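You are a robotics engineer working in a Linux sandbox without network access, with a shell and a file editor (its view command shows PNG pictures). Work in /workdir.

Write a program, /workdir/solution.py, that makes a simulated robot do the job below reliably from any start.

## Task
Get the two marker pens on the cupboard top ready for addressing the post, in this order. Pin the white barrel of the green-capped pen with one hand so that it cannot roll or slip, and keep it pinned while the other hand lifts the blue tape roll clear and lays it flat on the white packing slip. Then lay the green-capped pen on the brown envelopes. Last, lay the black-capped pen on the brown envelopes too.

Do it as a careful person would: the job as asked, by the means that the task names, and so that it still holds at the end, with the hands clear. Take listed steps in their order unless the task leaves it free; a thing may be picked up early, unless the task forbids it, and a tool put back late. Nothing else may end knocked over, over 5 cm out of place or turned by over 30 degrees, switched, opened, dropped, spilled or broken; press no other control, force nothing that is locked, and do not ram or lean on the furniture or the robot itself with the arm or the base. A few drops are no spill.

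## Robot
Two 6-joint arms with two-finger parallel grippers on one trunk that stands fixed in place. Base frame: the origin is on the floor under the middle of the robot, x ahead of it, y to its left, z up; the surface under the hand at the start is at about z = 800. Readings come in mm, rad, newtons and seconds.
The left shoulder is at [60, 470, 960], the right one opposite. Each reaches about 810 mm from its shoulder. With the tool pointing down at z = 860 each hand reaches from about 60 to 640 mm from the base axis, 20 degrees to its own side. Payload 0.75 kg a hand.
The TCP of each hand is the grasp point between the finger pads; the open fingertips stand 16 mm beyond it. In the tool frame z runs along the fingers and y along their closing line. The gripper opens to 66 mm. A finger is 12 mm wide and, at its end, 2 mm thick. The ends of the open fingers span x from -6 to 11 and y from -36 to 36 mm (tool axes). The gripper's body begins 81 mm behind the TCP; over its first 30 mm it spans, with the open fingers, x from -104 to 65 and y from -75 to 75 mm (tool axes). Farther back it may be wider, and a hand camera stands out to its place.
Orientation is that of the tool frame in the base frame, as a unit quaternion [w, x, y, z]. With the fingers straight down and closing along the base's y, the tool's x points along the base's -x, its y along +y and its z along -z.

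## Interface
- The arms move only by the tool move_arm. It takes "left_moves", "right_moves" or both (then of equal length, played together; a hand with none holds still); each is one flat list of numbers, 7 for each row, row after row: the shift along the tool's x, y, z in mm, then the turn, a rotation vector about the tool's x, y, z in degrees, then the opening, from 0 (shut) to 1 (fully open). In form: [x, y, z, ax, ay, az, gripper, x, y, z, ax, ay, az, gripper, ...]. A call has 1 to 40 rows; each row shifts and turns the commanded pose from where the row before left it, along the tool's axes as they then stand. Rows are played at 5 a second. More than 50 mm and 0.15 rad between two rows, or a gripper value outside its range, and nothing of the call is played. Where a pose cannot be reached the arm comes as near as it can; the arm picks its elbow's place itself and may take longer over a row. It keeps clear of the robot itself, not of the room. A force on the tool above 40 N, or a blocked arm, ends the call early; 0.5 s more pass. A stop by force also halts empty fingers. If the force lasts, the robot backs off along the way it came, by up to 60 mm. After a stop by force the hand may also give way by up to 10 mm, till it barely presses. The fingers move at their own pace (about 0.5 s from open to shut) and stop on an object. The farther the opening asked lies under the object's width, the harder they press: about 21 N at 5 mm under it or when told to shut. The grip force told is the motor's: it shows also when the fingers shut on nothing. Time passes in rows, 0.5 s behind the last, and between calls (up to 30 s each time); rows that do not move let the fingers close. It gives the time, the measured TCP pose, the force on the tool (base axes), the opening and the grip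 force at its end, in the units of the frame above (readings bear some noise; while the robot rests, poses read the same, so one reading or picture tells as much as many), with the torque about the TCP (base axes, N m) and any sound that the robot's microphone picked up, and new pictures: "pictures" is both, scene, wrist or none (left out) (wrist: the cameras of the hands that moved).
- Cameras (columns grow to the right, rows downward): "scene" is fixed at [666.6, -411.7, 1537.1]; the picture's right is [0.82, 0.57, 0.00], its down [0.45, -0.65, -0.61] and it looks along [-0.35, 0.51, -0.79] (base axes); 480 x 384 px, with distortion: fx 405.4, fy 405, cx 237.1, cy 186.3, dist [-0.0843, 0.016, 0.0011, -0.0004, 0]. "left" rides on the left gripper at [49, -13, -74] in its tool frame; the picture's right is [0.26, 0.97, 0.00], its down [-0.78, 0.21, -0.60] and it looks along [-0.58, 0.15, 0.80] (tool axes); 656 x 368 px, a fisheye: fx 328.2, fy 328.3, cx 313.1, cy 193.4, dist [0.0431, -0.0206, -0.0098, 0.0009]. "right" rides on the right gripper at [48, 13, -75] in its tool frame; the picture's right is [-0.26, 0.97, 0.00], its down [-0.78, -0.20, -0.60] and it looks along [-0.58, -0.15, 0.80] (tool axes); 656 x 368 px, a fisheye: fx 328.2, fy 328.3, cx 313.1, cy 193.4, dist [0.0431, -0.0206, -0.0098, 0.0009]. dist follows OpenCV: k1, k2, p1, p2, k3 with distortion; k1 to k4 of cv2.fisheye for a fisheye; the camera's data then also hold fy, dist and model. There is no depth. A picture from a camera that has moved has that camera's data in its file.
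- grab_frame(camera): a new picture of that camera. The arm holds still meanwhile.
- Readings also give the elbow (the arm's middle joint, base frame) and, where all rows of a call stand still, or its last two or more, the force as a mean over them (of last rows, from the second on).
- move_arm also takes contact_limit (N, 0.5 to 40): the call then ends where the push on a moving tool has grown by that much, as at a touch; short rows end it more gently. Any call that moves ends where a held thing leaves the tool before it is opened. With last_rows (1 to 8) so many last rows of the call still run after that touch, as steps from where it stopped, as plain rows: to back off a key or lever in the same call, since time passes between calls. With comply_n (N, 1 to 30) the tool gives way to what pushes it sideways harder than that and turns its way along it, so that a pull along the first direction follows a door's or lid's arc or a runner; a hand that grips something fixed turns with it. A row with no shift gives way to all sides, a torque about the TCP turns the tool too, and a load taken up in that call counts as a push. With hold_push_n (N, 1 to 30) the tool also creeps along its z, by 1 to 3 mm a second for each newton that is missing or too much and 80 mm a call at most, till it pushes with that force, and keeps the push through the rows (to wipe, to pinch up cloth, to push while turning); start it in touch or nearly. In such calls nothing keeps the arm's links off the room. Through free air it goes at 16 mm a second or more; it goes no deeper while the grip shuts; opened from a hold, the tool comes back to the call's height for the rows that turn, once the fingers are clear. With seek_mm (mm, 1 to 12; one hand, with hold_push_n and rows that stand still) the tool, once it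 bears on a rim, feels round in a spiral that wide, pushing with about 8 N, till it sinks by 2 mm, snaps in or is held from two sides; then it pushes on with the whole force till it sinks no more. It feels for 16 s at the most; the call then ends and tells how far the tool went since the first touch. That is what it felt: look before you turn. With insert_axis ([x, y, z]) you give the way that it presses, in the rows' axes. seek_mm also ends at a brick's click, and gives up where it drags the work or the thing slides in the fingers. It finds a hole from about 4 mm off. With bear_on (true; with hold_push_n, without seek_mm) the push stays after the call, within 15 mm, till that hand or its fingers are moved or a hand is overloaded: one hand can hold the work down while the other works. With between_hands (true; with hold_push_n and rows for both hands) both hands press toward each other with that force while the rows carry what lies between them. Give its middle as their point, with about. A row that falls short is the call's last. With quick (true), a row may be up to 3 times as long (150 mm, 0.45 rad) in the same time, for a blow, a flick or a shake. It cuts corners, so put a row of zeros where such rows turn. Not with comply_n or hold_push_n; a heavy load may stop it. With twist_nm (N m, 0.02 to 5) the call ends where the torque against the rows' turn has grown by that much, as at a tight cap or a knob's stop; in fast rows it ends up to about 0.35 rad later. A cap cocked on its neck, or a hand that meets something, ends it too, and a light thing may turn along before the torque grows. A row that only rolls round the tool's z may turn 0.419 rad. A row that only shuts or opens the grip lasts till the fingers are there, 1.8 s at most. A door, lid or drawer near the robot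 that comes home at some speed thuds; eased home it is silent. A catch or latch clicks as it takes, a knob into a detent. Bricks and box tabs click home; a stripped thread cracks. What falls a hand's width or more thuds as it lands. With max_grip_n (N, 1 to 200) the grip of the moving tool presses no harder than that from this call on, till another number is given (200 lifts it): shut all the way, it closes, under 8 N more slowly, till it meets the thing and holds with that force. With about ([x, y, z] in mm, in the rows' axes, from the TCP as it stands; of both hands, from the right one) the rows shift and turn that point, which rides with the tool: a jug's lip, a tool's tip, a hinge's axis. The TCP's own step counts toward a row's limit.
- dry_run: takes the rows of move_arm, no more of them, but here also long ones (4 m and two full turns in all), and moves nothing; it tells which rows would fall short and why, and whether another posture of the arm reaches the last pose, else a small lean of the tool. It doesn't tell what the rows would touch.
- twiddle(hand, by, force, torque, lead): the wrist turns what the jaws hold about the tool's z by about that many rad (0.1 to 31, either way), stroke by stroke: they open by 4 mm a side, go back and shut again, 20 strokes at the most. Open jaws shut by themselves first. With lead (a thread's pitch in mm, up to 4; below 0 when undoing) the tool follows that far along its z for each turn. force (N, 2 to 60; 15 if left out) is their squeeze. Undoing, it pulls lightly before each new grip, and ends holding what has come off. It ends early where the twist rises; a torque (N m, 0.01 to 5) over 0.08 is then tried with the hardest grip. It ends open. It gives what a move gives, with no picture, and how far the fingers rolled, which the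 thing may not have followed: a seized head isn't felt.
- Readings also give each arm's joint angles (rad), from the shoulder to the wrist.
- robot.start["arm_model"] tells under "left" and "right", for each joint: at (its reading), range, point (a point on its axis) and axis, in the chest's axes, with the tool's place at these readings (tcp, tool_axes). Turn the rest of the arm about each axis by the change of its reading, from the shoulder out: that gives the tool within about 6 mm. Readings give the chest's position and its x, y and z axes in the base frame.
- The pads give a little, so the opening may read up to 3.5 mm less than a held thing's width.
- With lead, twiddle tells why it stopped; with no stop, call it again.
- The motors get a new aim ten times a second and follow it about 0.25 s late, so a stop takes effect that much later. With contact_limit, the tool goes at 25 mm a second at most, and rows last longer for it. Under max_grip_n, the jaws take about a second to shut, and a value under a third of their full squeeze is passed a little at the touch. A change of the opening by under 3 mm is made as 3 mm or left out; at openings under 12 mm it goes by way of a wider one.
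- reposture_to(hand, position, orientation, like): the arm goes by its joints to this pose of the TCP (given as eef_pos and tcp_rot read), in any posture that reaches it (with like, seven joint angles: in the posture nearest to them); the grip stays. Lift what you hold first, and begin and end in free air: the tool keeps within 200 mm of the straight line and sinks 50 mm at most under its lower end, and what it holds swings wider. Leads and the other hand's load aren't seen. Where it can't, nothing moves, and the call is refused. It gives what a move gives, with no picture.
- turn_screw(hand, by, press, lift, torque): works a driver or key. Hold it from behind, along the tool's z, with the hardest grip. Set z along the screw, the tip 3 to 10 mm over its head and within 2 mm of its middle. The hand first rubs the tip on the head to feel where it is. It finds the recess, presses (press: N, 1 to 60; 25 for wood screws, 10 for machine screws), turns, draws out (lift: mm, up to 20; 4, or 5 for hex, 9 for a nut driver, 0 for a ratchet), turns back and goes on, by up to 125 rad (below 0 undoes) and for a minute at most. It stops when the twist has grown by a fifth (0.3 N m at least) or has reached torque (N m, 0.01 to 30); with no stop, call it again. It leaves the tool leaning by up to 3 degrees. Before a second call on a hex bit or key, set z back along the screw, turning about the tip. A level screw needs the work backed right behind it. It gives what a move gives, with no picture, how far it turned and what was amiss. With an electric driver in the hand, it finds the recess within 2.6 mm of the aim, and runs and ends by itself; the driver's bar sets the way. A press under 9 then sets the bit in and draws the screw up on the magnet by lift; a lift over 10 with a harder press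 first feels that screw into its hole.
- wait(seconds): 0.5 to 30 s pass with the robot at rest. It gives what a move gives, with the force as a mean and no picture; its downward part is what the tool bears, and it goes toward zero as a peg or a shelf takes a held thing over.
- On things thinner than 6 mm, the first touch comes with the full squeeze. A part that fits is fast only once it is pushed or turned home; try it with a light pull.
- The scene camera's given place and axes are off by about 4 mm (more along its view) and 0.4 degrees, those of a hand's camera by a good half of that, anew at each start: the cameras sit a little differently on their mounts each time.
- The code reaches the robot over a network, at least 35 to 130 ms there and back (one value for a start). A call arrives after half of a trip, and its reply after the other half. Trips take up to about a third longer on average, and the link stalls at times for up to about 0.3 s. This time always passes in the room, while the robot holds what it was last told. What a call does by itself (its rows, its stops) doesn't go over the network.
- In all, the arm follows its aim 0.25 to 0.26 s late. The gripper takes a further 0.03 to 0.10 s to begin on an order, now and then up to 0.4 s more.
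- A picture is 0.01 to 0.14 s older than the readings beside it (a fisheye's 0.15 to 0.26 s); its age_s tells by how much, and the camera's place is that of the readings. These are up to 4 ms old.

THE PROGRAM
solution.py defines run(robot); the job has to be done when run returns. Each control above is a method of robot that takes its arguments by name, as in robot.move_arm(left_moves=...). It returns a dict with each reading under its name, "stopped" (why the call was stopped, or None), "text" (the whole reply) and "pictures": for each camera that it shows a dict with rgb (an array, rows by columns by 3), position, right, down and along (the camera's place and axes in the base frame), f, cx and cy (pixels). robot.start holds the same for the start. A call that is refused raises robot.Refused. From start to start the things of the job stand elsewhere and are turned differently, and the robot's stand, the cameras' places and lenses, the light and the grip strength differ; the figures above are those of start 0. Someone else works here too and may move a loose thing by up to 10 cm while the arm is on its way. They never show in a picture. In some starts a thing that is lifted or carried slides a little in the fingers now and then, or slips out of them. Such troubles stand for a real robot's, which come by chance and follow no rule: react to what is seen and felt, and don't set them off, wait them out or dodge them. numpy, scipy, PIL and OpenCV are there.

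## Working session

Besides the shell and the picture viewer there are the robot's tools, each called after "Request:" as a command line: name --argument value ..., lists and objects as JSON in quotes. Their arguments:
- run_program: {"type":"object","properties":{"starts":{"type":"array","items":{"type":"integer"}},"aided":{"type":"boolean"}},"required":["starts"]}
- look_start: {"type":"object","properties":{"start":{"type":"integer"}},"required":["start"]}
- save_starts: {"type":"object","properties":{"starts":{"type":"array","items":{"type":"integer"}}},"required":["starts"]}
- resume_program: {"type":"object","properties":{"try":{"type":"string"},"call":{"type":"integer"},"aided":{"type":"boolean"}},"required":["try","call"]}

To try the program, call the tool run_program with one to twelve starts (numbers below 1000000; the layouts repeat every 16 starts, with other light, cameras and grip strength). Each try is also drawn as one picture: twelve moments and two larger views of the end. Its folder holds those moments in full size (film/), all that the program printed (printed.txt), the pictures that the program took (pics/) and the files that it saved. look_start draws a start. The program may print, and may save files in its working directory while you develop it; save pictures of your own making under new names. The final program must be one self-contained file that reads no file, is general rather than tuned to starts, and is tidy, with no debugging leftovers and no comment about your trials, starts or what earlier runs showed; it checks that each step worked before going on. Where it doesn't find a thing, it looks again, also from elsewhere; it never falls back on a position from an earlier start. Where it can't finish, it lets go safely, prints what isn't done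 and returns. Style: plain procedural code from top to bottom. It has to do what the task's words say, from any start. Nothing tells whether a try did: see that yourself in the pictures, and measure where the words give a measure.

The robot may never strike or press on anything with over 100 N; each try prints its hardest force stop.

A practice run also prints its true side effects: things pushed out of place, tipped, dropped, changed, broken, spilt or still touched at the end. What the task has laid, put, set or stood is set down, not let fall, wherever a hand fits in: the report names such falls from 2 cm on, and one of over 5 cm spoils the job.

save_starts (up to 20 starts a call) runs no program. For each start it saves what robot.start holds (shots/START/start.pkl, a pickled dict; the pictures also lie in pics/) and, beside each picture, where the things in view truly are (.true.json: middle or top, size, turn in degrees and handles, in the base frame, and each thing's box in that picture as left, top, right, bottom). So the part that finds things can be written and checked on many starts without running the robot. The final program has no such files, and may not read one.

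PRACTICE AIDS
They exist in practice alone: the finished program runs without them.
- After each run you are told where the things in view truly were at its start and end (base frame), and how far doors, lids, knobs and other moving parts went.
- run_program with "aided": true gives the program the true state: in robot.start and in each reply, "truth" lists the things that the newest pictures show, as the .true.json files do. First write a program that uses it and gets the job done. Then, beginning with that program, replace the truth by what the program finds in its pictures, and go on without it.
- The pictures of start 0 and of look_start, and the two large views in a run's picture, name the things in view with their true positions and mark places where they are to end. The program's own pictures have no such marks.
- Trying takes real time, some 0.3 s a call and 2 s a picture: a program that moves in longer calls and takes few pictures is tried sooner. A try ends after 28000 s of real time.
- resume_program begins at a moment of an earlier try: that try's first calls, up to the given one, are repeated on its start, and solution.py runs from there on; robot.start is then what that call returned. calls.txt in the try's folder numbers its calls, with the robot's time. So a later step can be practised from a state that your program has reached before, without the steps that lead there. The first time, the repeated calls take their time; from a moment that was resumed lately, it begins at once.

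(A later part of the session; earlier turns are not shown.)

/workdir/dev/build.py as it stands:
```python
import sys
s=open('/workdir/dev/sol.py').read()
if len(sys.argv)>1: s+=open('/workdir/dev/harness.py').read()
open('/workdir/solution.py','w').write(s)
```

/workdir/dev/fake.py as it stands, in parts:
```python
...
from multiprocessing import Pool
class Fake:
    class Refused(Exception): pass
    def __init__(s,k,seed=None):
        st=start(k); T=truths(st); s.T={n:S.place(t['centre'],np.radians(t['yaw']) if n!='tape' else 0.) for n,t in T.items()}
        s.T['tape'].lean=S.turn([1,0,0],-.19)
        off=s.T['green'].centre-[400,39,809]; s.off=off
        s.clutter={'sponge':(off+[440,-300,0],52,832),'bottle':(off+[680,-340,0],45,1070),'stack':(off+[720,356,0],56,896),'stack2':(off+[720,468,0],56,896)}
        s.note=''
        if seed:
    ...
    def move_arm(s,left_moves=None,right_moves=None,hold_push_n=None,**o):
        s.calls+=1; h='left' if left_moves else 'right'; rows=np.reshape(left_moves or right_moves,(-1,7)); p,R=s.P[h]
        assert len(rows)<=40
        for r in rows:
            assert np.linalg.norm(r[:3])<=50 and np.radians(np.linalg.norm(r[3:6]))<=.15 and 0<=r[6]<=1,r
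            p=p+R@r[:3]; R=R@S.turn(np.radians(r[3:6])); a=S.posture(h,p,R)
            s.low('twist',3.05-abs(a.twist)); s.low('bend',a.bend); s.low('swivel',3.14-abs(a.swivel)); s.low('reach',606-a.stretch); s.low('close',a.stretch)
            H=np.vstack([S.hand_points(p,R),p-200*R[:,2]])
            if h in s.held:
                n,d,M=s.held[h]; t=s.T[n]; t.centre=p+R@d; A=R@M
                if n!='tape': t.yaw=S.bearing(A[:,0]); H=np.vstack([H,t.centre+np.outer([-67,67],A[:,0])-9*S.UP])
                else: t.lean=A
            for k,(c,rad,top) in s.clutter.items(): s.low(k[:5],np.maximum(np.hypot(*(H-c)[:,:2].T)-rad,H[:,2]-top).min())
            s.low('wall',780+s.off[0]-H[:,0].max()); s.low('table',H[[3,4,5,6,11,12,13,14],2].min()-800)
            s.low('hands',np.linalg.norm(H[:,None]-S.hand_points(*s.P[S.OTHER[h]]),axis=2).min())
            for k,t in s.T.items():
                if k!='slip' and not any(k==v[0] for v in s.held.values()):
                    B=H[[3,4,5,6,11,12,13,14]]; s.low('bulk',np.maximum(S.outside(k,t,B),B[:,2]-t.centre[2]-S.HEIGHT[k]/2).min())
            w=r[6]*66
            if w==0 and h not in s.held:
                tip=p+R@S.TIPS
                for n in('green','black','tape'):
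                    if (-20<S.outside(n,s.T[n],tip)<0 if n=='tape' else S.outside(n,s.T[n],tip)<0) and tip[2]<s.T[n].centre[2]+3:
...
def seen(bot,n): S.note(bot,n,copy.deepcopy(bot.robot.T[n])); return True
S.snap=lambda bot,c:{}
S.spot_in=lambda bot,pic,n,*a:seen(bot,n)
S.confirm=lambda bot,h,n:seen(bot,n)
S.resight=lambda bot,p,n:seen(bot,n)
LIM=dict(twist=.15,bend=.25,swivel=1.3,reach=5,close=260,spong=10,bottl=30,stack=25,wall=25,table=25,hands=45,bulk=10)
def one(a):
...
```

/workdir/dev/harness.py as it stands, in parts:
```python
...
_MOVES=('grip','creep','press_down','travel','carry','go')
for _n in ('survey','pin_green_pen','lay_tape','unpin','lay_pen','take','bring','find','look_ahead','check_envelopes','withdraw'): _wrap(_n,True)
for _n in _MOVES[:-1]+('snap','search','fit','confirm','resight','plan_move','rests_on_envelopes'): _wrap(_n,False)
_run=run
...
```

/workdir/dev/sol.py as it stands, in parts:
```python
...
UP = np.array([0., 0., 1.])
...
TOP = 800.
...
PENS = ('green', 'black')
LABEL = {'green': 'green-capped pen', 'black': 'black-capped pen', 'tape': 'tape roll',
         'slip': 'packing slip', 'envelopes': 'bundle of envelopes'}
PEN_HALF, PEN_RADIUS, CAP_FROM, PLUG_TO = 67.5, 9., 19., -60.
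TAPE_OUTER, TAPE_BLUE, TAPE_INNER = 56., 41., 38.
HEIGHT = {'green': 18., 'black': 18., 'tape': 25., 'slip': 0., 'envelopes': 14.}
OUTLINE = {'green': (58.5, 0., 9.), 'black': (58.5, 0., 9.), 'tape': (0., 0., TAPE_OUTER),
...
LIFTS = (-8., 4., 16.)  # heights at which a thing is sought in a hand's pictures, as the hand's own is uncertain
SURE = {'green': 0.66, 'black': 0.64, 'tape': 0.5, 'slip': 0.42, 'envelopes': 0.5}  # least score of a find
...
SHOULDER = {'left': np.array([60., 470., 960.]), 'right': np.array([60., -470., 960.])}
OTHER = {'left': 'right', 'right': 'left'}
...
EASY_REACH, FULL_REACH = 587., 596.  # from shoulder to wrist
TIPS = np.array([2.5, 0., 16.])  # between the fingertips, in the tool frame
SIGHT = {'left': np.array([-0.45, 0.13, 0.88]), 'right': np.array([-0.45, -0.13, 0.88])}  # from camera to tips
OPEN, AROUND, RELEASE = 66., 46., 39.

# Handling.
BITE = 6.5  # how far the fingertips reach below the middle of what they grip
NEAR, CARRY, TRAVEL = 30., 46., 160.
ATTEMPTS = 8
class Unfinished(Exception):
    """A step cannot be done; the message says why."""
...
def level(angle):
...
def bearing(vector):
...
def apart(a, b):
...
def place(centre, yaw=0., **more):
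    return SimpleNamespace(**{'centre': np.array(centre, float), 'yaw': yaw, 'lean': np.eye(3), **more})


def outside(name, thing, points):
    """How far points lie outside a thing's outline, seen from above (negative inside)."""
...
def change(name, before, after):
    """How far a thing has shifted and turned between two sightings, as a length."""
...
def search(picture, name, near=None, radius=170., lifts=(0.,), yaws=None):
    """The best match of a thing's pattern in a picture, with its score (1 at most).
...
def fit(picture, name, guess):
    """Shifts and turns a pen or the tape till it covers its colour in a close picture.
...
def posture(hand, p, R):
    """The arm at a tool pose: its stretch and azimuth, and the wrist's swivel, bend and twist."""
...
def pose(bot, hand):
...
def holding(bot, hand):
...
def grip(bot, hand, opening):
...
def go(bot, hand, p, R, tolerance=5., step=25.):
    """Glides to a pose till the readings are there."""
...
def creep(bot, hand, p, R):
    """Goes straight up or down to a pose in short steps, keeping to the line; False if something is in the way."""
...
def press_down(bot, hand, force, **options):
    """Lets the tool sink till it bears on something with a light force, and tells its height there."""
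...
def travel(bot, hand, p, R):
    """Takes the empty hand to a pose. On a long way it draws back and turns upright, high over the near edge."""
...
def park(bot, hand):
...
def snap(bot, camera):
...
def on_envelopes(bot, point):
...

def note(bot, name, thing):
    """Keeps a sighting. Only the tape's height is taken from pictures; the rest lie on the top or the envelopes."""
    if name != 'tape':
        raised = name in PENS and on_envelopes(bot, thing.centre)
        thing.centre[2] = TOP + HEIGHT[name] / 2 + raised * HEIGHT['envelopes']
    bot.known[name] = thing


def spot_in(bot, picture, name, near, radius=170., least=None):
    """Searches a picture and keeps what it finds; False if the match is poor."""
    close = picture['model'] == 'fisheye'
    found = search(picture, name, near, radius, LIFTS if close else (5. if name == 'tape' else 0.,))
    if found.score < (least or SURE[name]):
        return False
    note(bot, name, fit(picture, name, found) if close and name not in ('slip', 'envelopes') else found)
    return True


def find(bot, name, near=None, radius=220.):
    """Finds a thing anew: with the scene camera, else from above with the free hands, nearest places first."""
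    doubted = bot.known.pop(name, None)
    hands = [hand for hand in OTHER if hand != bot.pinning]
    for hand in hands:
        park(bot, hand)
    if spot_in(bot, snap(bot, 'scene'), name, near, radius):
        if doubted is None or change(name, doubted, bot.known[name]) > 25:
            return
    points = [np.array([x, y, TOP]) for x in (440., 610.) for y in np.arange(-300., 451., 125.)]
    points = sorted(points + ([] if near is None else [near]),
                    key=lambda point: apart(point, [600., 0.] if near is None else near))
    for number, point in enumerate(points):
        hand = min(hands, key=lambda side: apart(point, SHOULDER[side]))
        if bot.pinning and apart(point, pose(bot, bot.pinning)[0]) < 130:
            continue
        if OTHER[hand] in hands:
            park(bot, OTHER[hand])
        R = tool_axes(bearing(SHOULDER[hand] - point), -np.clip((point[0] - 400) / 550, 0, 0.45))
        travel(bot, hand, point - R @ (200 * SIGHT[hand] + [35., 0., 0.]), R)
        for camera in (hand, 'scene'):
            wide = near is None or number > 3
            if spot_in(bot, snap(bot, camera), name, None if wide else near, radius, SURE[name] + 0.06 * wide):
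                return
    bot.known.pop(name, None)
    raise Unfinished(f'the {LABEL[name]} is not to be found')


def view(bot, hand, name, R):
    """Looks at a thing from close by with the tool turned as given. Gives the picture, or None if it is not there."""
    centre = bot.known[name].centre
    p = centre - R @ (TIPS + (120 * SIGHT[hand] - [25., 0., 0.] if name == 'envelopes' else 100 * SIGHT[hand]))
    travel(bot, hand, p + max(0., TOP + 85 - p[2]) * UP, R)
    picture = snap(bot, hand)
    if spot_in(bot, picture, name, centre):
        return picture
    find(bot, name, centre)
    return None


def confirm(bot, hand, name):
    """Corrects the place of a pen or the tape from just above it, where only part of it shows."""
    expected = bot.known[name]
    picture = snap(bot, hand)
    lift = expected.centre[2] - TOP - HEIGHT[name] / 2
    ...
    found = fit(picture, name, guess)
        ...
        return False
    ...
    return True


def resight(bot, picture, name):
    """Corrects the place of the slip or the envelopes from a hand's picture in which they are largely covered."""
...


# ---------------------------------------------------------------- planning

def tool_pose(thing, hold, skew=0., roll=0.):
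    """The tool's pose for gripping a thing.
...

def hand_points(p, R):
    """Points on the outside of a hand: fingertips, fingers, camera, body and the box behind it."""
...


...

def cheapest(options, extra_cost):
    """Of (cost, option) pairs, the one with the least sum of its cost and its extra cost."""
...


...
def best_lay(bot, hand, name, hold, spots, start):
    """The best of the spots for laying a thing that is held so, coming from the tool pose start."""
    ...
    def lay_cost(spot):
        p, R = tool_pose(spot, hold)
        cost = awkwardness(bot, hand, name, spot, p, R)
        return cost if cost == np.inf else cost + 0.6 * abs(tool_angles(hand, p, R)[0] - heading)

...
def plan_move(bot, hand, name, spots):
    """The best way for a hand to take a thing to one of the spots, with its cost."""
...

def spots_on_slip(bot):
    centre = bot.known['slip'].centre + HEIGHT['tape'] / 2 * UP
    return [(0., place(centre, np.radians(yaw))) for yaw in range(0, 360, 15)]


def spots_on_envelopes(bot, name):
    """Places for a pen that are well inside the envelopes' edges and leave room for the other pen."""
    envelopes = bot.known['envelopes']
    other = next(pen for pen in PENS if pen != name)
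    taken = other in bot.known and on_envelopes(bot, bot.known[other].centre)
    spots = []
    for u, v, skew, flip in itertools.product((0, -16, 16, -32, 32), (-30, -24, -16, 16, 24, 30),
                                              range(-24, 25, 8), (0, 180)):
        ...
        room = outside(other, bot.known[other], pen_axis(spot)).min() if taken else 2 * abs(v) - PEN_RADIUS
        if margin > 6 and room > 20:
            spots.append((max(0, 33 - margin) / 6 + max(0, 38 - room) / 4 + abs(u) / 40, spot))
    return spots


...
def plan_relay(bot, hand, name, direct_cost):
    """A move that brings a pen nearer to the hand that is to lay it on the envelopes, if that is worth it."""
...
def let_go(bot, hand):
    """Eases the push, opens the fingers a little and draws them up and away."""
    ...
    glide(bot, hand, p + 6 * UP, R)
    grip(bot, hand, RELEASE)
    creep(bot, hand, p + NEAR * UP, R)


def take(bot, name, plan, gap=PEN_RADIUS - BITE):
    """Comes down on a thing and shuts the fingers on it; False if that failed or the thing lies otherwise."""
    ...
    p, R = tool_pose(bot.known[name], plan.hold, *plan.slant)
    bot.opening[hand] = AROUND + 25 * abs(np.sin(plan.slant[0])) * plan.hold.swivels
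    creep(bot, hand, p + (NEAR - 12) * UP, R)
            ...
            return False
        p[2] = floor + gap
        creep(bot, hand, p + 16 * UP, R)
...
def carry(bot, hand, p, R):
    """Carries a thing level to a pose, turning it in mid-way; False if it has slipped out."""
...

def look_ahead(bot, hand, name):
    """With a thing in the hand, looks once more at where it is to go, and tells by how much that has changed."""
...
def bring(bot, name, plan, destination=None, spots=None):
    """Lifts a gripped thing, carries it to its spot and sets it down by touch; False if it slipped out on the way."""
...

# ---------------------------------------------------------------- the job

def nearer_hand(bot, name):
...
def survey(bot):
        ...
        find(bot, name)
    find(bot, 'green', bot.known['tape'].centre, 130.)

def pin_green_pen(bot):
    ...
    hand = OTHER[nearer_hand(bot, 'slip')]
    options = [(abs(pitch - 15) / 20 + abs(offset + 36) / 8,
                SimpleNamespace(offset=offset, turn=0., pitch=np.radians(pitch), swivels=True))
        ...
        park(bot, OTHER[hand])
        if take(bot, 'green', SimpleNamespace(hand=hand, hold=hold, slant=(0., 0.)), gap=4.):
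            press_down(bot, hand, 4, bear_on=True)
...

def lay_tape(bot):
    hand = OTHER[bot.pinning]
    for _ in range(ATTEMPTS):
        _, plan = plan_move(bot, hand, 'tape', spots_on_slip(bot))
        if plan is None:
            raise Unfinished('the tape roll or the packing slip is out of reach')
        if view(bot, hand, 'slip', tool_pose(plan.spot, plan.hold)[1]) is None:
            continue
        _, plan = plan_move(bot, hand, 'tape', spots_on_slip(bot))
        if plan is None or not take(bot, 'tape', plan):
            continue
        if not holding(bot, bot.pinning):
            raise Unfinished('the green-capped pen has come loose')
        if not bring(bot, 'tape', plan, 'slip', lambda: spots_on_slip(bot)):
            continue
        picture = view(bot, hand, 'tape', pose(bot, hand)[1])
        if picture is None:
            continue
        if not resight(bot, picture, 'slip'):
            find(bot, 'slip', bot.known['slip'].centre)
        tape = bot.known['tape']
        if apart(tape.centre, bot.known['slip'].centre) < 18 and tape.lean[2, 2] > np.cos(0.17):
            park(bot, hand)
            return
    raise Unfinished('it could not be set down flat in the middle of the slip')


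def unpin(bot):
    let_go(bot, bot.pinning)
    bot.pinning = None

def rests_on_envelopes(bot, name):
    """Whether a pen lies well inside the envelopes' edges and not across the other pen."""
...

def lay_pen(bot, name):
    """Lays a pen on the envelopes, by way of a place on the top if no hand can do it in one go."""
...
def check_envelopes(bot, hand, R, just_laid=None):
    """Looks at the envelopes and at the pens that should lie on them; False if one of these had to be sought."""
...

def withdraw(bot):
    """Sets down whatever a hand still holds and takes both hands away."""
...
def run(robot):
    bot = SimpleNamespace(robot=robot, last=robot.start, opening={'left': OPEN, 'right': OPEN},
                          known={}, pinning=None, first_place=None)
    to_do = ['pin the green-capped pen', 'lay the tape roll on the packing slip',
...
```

View /workdir/runs/008_start3/film.png

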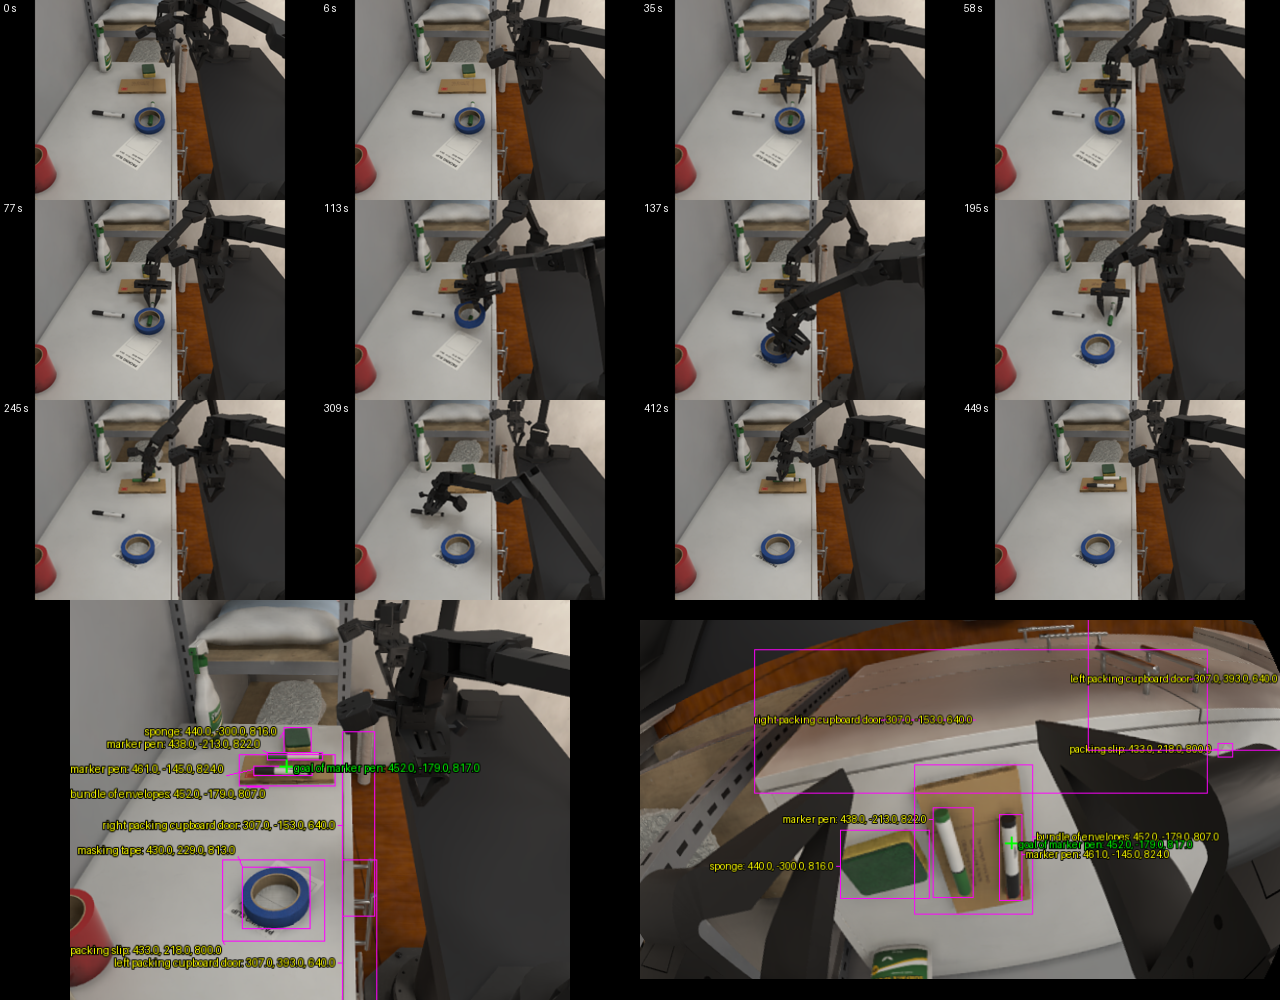

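```bash
cd /workdir/dev
cp sol.py sol_v1.py && python - <<'E'
s=open('sol.py').read()
def rep(a,b,new):
    global s
    i=s.index(a); j=s.index(b,i); s=s[:i]+new+s[j:]
def sub(a,b):
    global s
    assert s.count(a)==1,(a,s.count(a)); s=s.replace(a,b)
sub('''OPEN, AROUND, RELEASE = 66., 46., 39.
''','''OPEN, AROUND, NARROW = 66., 46., 32.
HAND = np.array([[[-4, 23, 0], [9, 27, 16]], [[-4, -27, 0], [9, -23, 16]],  # the fingertips, as boxes in the tool frame
                 [[-12, -40, -81], [16, 40, -15]], [[-30, -75, -111], [30, 75, -81]],  # the fingers and their rail
                 [[-35, -35, -230], [35, 35, -81]], [[30, -30, -115], [68, 30, -68]],  # the wrist and the camera
                 [[-115, -32, -150], [-35, 32, -85]]], float)  # the housing opposite the camera
HAND_POINTS = np.array([point for low, high in HAND for point in itertools.product(*np.linspace(low, high, 3).T)])
''')
sub("BITE = 6.5  # how far the fingertips reach below the middle of what they grip",
    "BITE = 6.5  # how far the fingertips reach below the middle of what they grip\nGAP = 4.5  # between the fingertips and what a gripped pen lies on")
sub("'lean': np.eye(3), **more","'lean': np.eye(3), 'afar': False, **more")
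rep("def note(","def find(",'''def note(bot, name, thing):
    """Keeps a sighting. Only the tape's height is taken from pictures; the rest lie on the top or the envelopes."""
    if name != 'tape':
        raised = name in PENS and on_envelopes(bot, thing.centre)
        thing.centre[2] = TOP + HEIGHT[name] / 2 + raised * HEIGHT['envelopes']
    if name == 'envelopes':
        for pen in PENS:
            if pen in bot.known and on_envelopes(bot, bot.known[pen].centre):
                bot.known[pen].centre += thing.centre - bot.known[name].centre
    bot.known[name] = thing


def sighting(bot, picture, name, near, radius=170., ease=0.):
    """The thing as a picture shows it, or None. A match close to where it is expected needs less of a score."""
    afar = picture['model'] != 'fisheye'
    found = search(picture, name, near, radius, (PROPPED * (name == 'tape'),) if afar else LIFTS)
    if near is not None:
        ease += 0.15 * max(0., 1 - apart(found.centre, near) / 80)
    if found.score < SURE[name] - ease:
        return None
    if afar:
        return place(found.centre + bot.offset, found.yaw, afar=True, score=found.score)
    return found if name in ('slip', 'envelopes') else fit(picture, name, found)


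def spot_in(bot, picture, name, near, radius=170., ease=0.):
    """Searches a picture and keeps what it finds; False if that is nothing."""
    found = sighting(bot, picture, name, near, radius, ease)
    if found:
        note(bot, name, found)
    return bool(found)


def calibrate(bot, afar, close):
    """Corrects the scene camera's sightings, past and future, by a thing that a hand has since seen from close by."""
    if afar.afar and not bot.offset.any() and apart(afar.centre, close.centre) < 35:
        bot.offset = (close.centre - afar.centre) * [1, 1, 0]
        for thing in bot.known.values():
            thing.centre += bot.offset * thing.afar


''')
sub("HEIGHT = {","PROPPED = 10.  # how much higher the tape's middle is while it leans on the pen\nHEIGHT = {")
rep("def find(","    points = [np.array",'''def find(bot, name, near=None, radius=220., ease=0.):
    """Finds a thing anew: with the scene camera, else from above with the free hands, nearest places first."""
    hands = [hand for hand in OTHER if hand != bot.pinning]
    for hand in hands:
        park(bot, hand)
    found, doubted = sighting(bot, snap(bot, 'scene'), name, near, radius, ease), bot.known.get(name)
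    if found and not (doubted and change(name, doubted, found) < 25):
        note(bot, name, found)
        return
''')
sub("SURE[name] + 0.06 * wide):","-0.06 * wide):")
sub("    bot.known.pop(name, None)\n    raise","    raise")
rep("def view(","def confirm(",'''def hover(hand, centre, R, distance=100.):
    """Where the tool has to be for its camera to see a point between the open fingers."""
    p = centre - R @ (TIPS + distance * SIGHT[hand])
    return p + max(0., TOP + 85 - p[2]) * UP


def view(bot, hand, name, R):
    """Looks at a thing from close by with the tool turned as given. Gives the picture, or None if it is not there."""
    centre = bot.known[name].centre
    p = hover(hand, centre + 25 * R[:, 0], R, 120.) if name == 'envelopes' else hover(hand, centre, R)
    travel(bot, hand, p, R)
    picture = snap(bot, hand)
    if spot_in(bot, picture, name, centre):
        return picture
    find(bot, name, centre)
    return None


''')
rep("def resight(","# ---------------------------------------------------------------- planning",'''def slip_under_tape(bot, picture):
    """The slip in a hand's picture in which the tape may cover most of it, or None."""
    expected = bot.known['slip']
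    same = search(picture, 'slip', expected.centre, 30., LIFTS, expected.yaw + np.radians([-4, 0, 4]))
    moved = search(picture, 'slip', expected.centre, 130., LIFTS)
    found = moved if moved.score > same.score + 0.07 else same
    return found if found.score > 0.12 else None


def has_moved(bot, name):
    """Looks with the scene camera whether the slip or the envelopes, partly hidden by an arm, lie elsewhere now."""
    expected = bot.known[name]
    found = sighting(bot, snap(bot, 'scene'), name, expected.centre, 130., 0.08)
    if found and change(name, expected, found) > (8 if found.score > 0.6 else 25):
        note(bot, name, found)
        return True
    return False


''')
rep("def hand_points(","def cheapest(",'''def hand_gap(points, p, R):
    """How near points come to a hand at the given pose."""
    local = ((points - p) @ R)[:, None]
    return np.linalg.norm(np.maximum(np.maximum(HAND[:, 0] - local, local - HAND[:, 1]), 0), axis=2).min()


def awkwardness(bot, hand, name, thing, p, R):
    """The cost of a tool pose at a thing: infinite out of reach, and rising near the arm's limits and other things."""
    arm = posture(hand, p + 20 * UP, R)
    if arm.stretch > EASY_REACH or abs(arm.twist) > 2.75 or arm.bend < 0.4 or abs(arm.swivel) > 1.45:
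        return np.inf
    points = p + HAND_POINTS @ R.T
    overhang = points[:, 0].max() - max(590., p[0] + 40)  # toward whatever stands at the back of the top
    cost = max(0., arm.stretch - 550) / 30 + 2 * max(0., abs(arm.twist) - 2.3) + max(0., overhang) / 12
    low = points[points[:, 2] < TOP + 55]
    for other, neighbour in bot.known.items():
        top = neighbour.centre[2] + HEIGHT[other] / 2 + PROPPED * (other == 'tape')
        if other != name and top > thing.centre[2] - 4:
            room = np.maximum(outside(other, neighbour, low), low[:, 2] - top).min(initial=np.inf)
            cost += max(0., 14 - room) / 3
    if bot.pinning:
        poses = np.vstack([points, points + CARRY * UP, points + hover(hand, thing.centre, R) - p])
        cost += max(0., 45 - hand_gap(poses, *pose(bot, bot.pinning))) ** 2 / 100
    return cost


''')
rep("def spots_on_slip(","def spots_on_envelopes(",'''def spots_on_slip(bot):
    """The slip's middle, or if need be a little nearer to the free arm, with the tape turned any way."""
    centre = bot.known['slip'].centre + HEIGHT['tape'] / 2 * UP
    inward = level(bearing(SHOULDER[OTHER[bot.pinning]] - centre))
    return [(shift / 3, place(centre + shift * inward, np.radians(yaw)))
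            for shift in (0., 8., 16.) for yaw in range(0, 360, 15)]


''')
sub("(-30, -24, -16, 16, 24, 30)","(-32, -26, -20, -14, 14, 20, 26, 32)")
sub("max(0, 33 - margin) / 6 + max(0, 38 - room) / 4","max(0, 37 - margin) / 7 + max(0, 31 - room) / 3")
sub("grip(bot, hand, RELEASE)","grip(bot, hand, NARROW)")
sub("def take(bot, name, plan, gap=PEN_RADIUS - BITE):",'''def opening_for(bot, name, plan, p):
    """How wide the fingers come down on a thing: wider if askew, narrower where they might land on its neighbour."""
    if name == 'tape':
        return AROUND
    rests_on = on_envelopes(bot, p) and outside('envelopes', bot.known['envelopes'], p) < -25
    crowded = any(outside(other, bot.known[other], p) < 33 for other in (*PENS, 'envelopes')
                  if other != name and not (other == 'envelopes' and rests_on))
    return (NARROW if crowded else AROUND) + 25 * abs(np.sin(plan.slant[0]))


def take(bot, name, plan):''')
sub("AROUND + 25 * abs(np.sin(plan.slant[0])) * plan.hold.swivels","opening_for(bot, name, plan, p)")
sub("p[2] = floor + gap","p[2] = floor + GAP")
sub("slant=(0., 0.)), gap=4.):","slant=(0., 0.))):")
sub("abs(pitch - 15) / 20 + abs(offset + 36) / 8","abs(pitch - 20) / 20 + abs(offset + 36) / 8")
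rep("def look_ahead(","# ---------------------------------------------------------------- the job",'''def bring(bot, name, plan, spots, watched=None):
    """Lifts a gripped thing, carries it to the best of the spots() and sets it down by touch; False if it slipped out.

    The spots are chosen anew if the watched thing has moved. With none in reach, it goes back to where it lay.
    """
    hand, taken_from = plan.hand, bot.known[name]
    p, R = pose(bot, hand)
    height = p[2] + CARRY - (taken_from.centre[2] - TOP - HEIGHT[name] / 2) * (name in PENS)
    creep(bot, hand, np.array([p[0], p[1], height]), R)
    for looks_left in (2, 1, 0):
        _, spot = best_lay(bot, hand, name, plan.hold, spots(), pose(bot, hand))
        p, R = tool_pose(spot, plan.hold) if spot else tool_pose(taken_from, plan.hold, *plan.slant)
        held = holding(bot, hand) and carry(bot, hand, np.array([p[0], p[1], height]), R)
        if not (held and watched and looks_left and has_moved(bot, watched)):
            break
    if held:
        creep(bot, hand, p + 14 * UP, R)
    if not holding(bot, hand):
        print(f'The {LABEL[name]} slipped out of the fingers.')
        del bot.known[name]
        find(bot, name, pose(bot, hand)[0] * [1, 1, 0] + TOP * UP)
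        return False
    press_down(bot, hand, 2)
    let_go(bot, hand)
    spot = spot or taken_from
    note(bot, name, place(spot.centre, 0. if name == 'tape' else spot.yaw))
    return True


''')
sub("find(bot, 'green', bot.known['tape'].centre, 130.)","find(bot, 'green', bot.known['tape'].centre, 110., ease=0.2)")
rep("def lay_tape(","def unpin(",'''def lay_tape(bot):
    hand, watched, first_seen = OTHER[bot.pinning], 'slip', bot.known['tape']
    for _ in range(ATTEMPTS):
        _, plan = plan_move(bot, hand, 'tape', spots_on_slip(bot))
        if plan is None:
            raise Unfinished('the tape roll or the packing slip is out of reach')
        if not take(bot, 'tape', plan):
            continue
        if not holding(bot, bot.pinning):
            raise Unfinished('the green-capped pen has come loose')
        calibrate(bot, first_seen, bot.known['tape'])
        if not bring(bot, 'tape', plan, lambda: spots_on_slip(bot), watched):
            continue
        laid = bot.known['tape']
        picture = view(bot, hand, 'tape', pose(bot, hand)[1])
        tape, slip = bot.known['tape'], picture and slip_under_tape(bot, picture)
        if slip is None:
            find(bot, 'slip', bot.known['slip'].centre)
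        elif apart(tape.centre, slip.centre) < 22 and tape.lean[2, 2] > np.cos(0.17):
            park(bot, hand)
            return
        else:
            # Both are off by the same amount in that picture; where the tape was laid tells by how much.
            slip.centre += (laid.centre - tape.centre) * (apart(laid.centre, tape.centre) < 25)
            note(bot, 'slip', slip)
            watched = None
    raise Unfinished('it could not be set down flat in the middle of the slip')


''')
rep("def lay_pen(","def withdraw(",'''def check_envelopes(bot, hand, just_laid):
    """Looks where the envelopes lie now, and the pens that should be on them."""
    pens = [name for name in PENS if name == just_laid or on_envelopes(bot, bot.known[name].centre)]
    picture = view(bot, hand, 'envelopes', pose(bot, hand)[1])
    for name in pens:
        if not (picture and spot_in(bot, picture, name, bot.known[name].centre, 120.)):
            find(bot, name, bot.known[name].centre)


def lay_pen(bot, name):
    """Lays a pen on the envelopes, by way of a place on the top if no hand can well do it in one go."""
    watched = 'envelopes'
    for _ in range(ATTEMPTS):
        hand = nearer_hand(bot, 'envelopes')
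        cost, plan = plan_move(bot, hand, name, spots_on_envelopes(bot, name))
        relay = plan_relay(bot, hand, name, cost) if cost > 6 else None
        if relay:
            park(bot, OTHER[relay.hand])
            if take(bot, name, relay):
                bring(bot, name, relay, lambda: [(0., relay.spot)])
            continue
        if plan is None:
            raise Unfinished('it is out of reach')
        park(bot, OTHER[hand])
        if take(bot, name, plan) and bring(bot, name, plan, lambda: spots_on_envelopes(bot, name), watched):
            check_envelopes(bot, hand, name)
            if rests_on_envelopes(bot, name):
                return
            watched = None
    raise Unfinished('it could not be set down on the envelopes')


''')
sub("known={}, pinning=None, first_place=None)","known={}, offset=np.zeros(3), pinning=None, first_place=None)")
open('sol.py','w').write(s)

s=open('harness.py').read()
sub("'look_ahead',","'has_moved',"); sub("'resight',","'slip_under_tape','calibrate',")
open('harness.py','w').write(s)

s=open('fake.py').read()
sub("class Fake:",'''def hp(p,R):
    half = np.array([[2.5, 25, 16], [-10, 35, -15], [15, 35, -15], [65, 25, -72],[30, 75, -81], [-30, 75, -81], [-115, 32, -85], [-115, 32, -150]])
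    return p + np.vstack([half, half * [1, -1, 1]]) @ R.T
class Fake:''')
sub("s.low('hands',np.linalg.norm(H[:,None]-S.hand_points(*s.P[S.OTHER[h]]),axis=2).min())","s.low('hands',S.hand_gap(p+S.HAND_POINTS@R.T,*s.P[S.OTHER[h]]))")
s=s.replace("S.hand_points(","hp(")
rep("S.spot_in=","LIM=",'''S.sighting=lambda bot,pic,n,*a:(lambda t:(setattr(t,'score',.7),t)[1])(copy.deepcopy(bot.robot.T[n]))
S.confirm=lambda bot,h,n:seen(bot,n)
S.slip_under_tape=lambda bot,p:copy.deepcopy(bot.robot.T['slip'])
''')
sub("S.snap=lambda bot,c:{}","S.snap=lambda bot,c:{'a':1}"); sub("hands=45","hands=35")
open('fake.py','w').write(s)
E
timeout 550 python fake.py
```

```text
(0, None)  n186 6s gR(p20 s0 r0 o34 d526 t2.3 tL(p-3 s0 r-11 o45 d440 t2.3>1.9)>2.3) gR(p20 s0 r0 o2 d554 t2.4>0.7 m37) bL(p-46 s-20 r-6 o29 d586 t0.6>-1.9) bR(p10 s0 r0 o1 d565 t-2.1>-2.1 m25)  {'table': (20.02, 116)}
(1, None)  n188 7s gR(p30 s0 r0 o34 d570 t2.2 tL(p-5 s0 r-9 o45 d443 t2.2>1.7)>2.2) gR(p-30 s10 r0 o13 d579 t-0.7>1.2 m37) bL(p36 s-10 r6 o1 d583 t-2.0>-1.4) bR(p-20 s0 r0 o13 d570 t-0.2>1.0 m31)  {'table': (15.06, 118)}
(2, None)  n182 6s gR(p20 s-0 r0 o34 d526 t2.3 tL(p-3 s0 r-11 o45 d440 t2.3>2.1)>2.3) gR(p-20 s0 r0 o2 d558 t-0.8>0.9 m37) bL(p29 s-10 r6 o14 d582 t-1.9>-2.2) bR(p10 s-0 r0 o1 d559 t2.2>0.6 m25)  
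(3, None)  n183 5s gR(p20 s-0 r0 o34 d526 t2.3 tL(p-3 s0 r11 o45 d461 t-0.3>-0.2)>2.3) gR(p-20 s0 r0 o2 d558 t-0.8>0.9 m37) bL(p29 s0 r0 o2 d577 t2.3>2.1) bR(p10 s-0 r-0 o1 d548 t-1.7>-2.5 m25)  
(4, None)  n184 6s gR(p20 s0 r0 o34 d526 t2.3 tL(p-3 s0 r-11 o45 d440 t2.3>2.2)>2.3) gR(p-20 s0 r0 o2 d558 t-0.8>0.5 m37) bL(p29 s10 r-6 o1 d573 t1.8>1.8) bR(p-10 s0 r0 o1 d539 t1.0>0.2 m25)  
(5, None)  n138 2s gR(p20 s0 r0 o34 d489 t2.2 tL(p-3 s0 r-11 o45 d474 t2.2>2.3)>2.2) gR(p10 s-0 r0 o1 d544 t2.4>0.7 m37) bR(p29 s0 r0 o2 d570 t-2.6>-1.7 m31)  
(6, None)  n140 6s gR(p20 s0 r0 o34 d489 t2.2 tL(p-3 s0 r-11 o45 d474 t2.2>1.2)>2.2) gR(p-10 s0 r0 o1 d547 t-0.7>0.8 m37) bR(p-20 s0 r6 o29 d547 t-0.5>1.0 m31)  
(7, None)  n142 5s gR(p20 s0 r0 o34 d526 t2.3 tL(p-3 s0 r-11 o45 d440 t2.3>1.2)>2.3) gR(p-20 s0 r0 o2 d558 t-0.8>1.0 m37) bR(p-30 s10 r0 o43 d580 t-0.4>1.4 m25)  
(8, None)  n183 5s gR(p20 s-0 r0 o34 d526 t2.3 tL(p-3 s0 r-11 o45 d440 t2.3>2.2)>2.3) gR(p-20 s0 r0 o2 d558 t-0.8>1.1 m37) bL(p36 s-10 r0 o28 d573 t2.5>1.8) bR(p10 s-0 r-0 o1 d548 t-1.7>-2.3 m25)  {'table': (15.88, 114)}
(9, None)  n178 9s gR(p20 s0 r-0 o34 d465 t1.9 tL(p-3 s0 r-11 o45 d581 t2.1>2.3)>1.9) gR(p-20 s0 r0 o2 d488 t-1.2>0.4 m37) bR(p36 s-10 r6 o29 d584 t-2.1>-1.3) bR(p-10 s-0 r0 o1 d495 t1.2>0.2 m25)  {'table': (15.06, 111)}
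(10, None)  n178 10s gR(p20 s0 r-0 o34 d465 t1.9 tL(p-3 s0 r-11 o45 d581 t2.1>1.9)>1.9) gR(p-20 s0 r0 o2 d488 t-1.2>0.4 m37) bR(p-39 s0 r6 o1 d577 t-0.7>-1.7) bR(p-10 s-0 r0 o1 d486 t-0.8>0.2 m25)  
(11, None)  n181 10s gR(p20 s0 r0 o34 d489 t2.2 tL(p-3 s0 r-11 o45 d474 t2.2>2.2)>2.2) gR(p20 s0 r0 o2 d516 t2.2>2.3 m37) bL(p-30 s0 r0 o2 d533 t0.7>0.1) bR(p20 s0 r0 o2 d500 t1.6>2.2 m31)  
(12, None)  n218 21s gR(p20 s-0 r-0 o34 d526 t2.3 tL(p-3 s0 r11 o45 d462 t-0.3>-0.2)>2.3) gR(p29 s0 r0 o2 d529 t2.2>1.8 m28) bL(p29 s10 r0 o2 d572 t2.1>2.2) bR(p10 s0 r0 o1 d546 t1.1>1.0) bR(p20 s0 r0 o13 d545 t0.9>2.0 m12)  
(13, None)  n188 7s gR(p20 s0 r0 o34 d526 t2.3 tL(p-3 s0 r11 o45 d462 t-0.3>0.1)>2.3) gR(p-20 s0 r0 o2 d558 t-0.8>0.8 m37) bL(p10 s0 r6 o1 d554 t-1.9>-2.2) bR(p-20 s0 r0 o2 d551 t-0.6>0.9 m31)  
(14, None)  n183 5s gR(p20 s-0 r0 o34 d526 t2.3 tL(p-3 s0 r-11 o45 d440 t2.3>2.0)>2.3) gR(p-20 s-0 r0 o2 d558 t-0.8>1.0 m37) bL(p36 s-0 r0 o2 d583 t2.6>1.6) bR(p10 s0 r0 o1 d565 t-2.1>-2.3 m25)  {'table': (15.88, 114)}
(15, None)  n186 6s gR(p30 s0 r0 o34 d570 t2.2 tL(p-5 s0 r-9 o45 d443 t2.2>1.4)>2.2) gR(p-30 s10 r0 o13 d579 t-0.7>1.2 m37) bL(p29 s10 r-6 o1 d576 t2.1>1.9) bR(p20 s0 r0 o2 d585 t-2.1>-2.2 m31)  
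```

```bash
cd /workdir/dev && python - <<'E'
s=open('sol.py').read()
def rep(a,b,new):
    global s
    i=s.index(a); j=s.index(b,i); s=s[:i]+new+s[j:]
def sub(a,b):
    global s
    assert s.count(a)==1,(a,s.count(a)); s=s.replace(a,b)
sub("'afar': False, **more","'afar': False, 'roll': 0., **more")
sub("""        p, R = tool_pose(spot, hold)
        cost""","""        p, R = tool_pose(spot, hold, 0., spot.roll)
        cost""")
sub("p, R = tool_pose(spot, plan.hold) if spot","p, R = tool_pose(spot, plan.hold, 0., spot.roll) if spot")
sub("""            spots.append((max(0, 37 - margin) / 7 + max(0, 31 - room) / 3 + abs(u) / 40, spot))
""","""            cost = max(0, 37 - margin) ** 2 / 90 + max(0, 31 - room) / 3 + abs(u) / 25
            spots += [(cost + 40 * roll ** 2, place(centre, spot.yaw, roll=roll)) for roll in (0., -0.2, 0.2)]
""")
sub("if margin > 6 and room > 20","if margin > 12 and room > 22")
sub("(0, -16, 16, -32, 32), (-32, -26, -20, -14, 14, 20, 26, 32),\n                                              range(-24, 25, 8)","(0, -15, 15, -28, 28), (-32, -26, -21, -14, 14, 21, 26, 32),\n                                              range(-16, 17, 8)")
open('sol.py','w').write(s)
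E
timeout 550 python fake.py | sed 's/gR.*>[0-9.]*)>[0-9.]*) //'; python build.py debug
```

```text
(0, None)  n186 5s gR(p20 s0 r0 o2 d554 t2.4>0.7 m36) bL(p-46 s-20 r-6 o29 d586 t0.6>-1.9) bR(p20 s0 r0 o2 d546 t-1.9>-1.9 m31)  {'table': (20.02, 116)}
(1, None)  n188 8s gR(p-30 s10 r0 o13 d579 t-0.7>1.2 m36) bL(p36 s-10 r6 o1 d583 t-2.0>-1.6) bR(p-20 s0 r0 o13 d580 t-0.6>1.0 m31)  {'table': (15.06, 118)}
(2, None)  n182 6s gR(p-20 s0 r0 o2 d558 t-0.8>0.9 m36) bL(p29 s-10 r6 o14 d582 t-1.9>-2.2) bR(p10 s-0 r0 o1 d559 t2.2>0.6 m31)  
(3, None)  n183 4s gR(p20 s-0 r0 o34 d526 t2.3 tL(p-3 s0 r11 o45 d461 t-0.3>-0.2)>2.3) gR(p-20 s0 r0 o2 d558 t-0.8>0.9 m36) bL(p29 s0 r0 o2 d577 t2.3>2.1) bR(p10 s-0 r-0 o1 d548 t-1.7>-2.4 m31)  
(4, None)  n184 5s gR(p-20 s0 r0 o2 d558 t-0.8>0.4 m36) bL(p29 s10 r-6 o1 d573 t1.8>1.8) bR(p-10 s0 r0 o1 d539 t1.0>0.4 m31)  
(5, None)  n138 2s gR(p10 s-0 r0 o1 d544 t2.4>0.7 m36) bR(p29 s0 r0 o2 d570 t-2.6>-1.7 m31)  
(6, None)  n140 3s gR(p-10 s0 r0 o1 d547 t-0.7>0.8 m36) bR(p-20 s0 r6 o29 d547 t-0.5>1.0 m31)  
(7, None)  n142 5s gR(p-20 s0 r0 o2 d558 t-0.8>1.0 m36) bR(p-30 s10 r0 o53 d571 t-0.4>1.4 m31)  
(8, None)  n183 5s gR(p-20 s0 r0 o2 d558 t-0.8>1.1 m36) bL(p36 s-10 r0 o28 d573 t2.5>1.8) bR(p10 s-0 r-0 o1 d548 t-1.7>-2.3 m31)  {'table': (15.88, 114)}
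(9, None)  n178 10s gR(p-20 s0 r0 o2 d488 t-1.2>0.4 m36) bR(p36 s-10 r6 o29 d584 t-2.1>-1.3) bR(p-20 s0 r0 o2 d479 t1.4>0.2 m31)  {'table': (15.06, 111)}
(10, None)  n178 12s gR(p-20 s0 r0 o2 d488 t-1.2>0.4 m36) bR(p-39 s0 r6 o1 d577 t-0.7>-1.7) bR(p-20 s-0 r0 o2 d459 t-1.0>0.3 m31)  
(11, None)  n181 13s gR(p20 s0 r0 o2 d516 t2.2>2.3 m36) bL(p-30 s0 r0 o2 d533 t0.7>0.1) bR(p20 s0 r0 o2 d500 t1.6>2.2 m31)  
(12, None)  n183 31s gR(p20 s-0 r-0 o34 d526 t2.3 tL(p-3 s0 r11 o45 d462 t-0.3>-0.2)>2.3) gR(p20 s-0 r-0 o2 d554 t2.4>1.7 m30) bL(p29 s10 r0 o2 d572 t2.1>2.2) bR(p10 s0 r0 o14 d552 t1.1>1.9 m37)  
(13, None)  n188 7s gR(p-20 s0 r0 o2 d558 t-0.8>0.8 m36) bL(p10 s0 r6 o1 d554 t-1.9>-2.2) bR(p-20 s0 r0 o2 d551 t-0.6>0.9 m31)  
(14, None)  n183 5s gR(p-20 s-0 r0 o2 d558 t-0.8>1.0 m36) bL(p36 s-0 r0 o2 d583 t2.6>1.6) bR(p20 s0 r0 o2 d545 t-1.9>-2.1 m31)  {'table': (15.88, 114)}
(15, None)  n186 6s gR(p-30 s10 r0 o13 d579 t-0.7>1.2 m36) bL(p29 s10 r-6 o1 d576 t2.1>1.9) bR(p20 s0 r0 o2 d585 t-2.1>-2.2 m31)  
```

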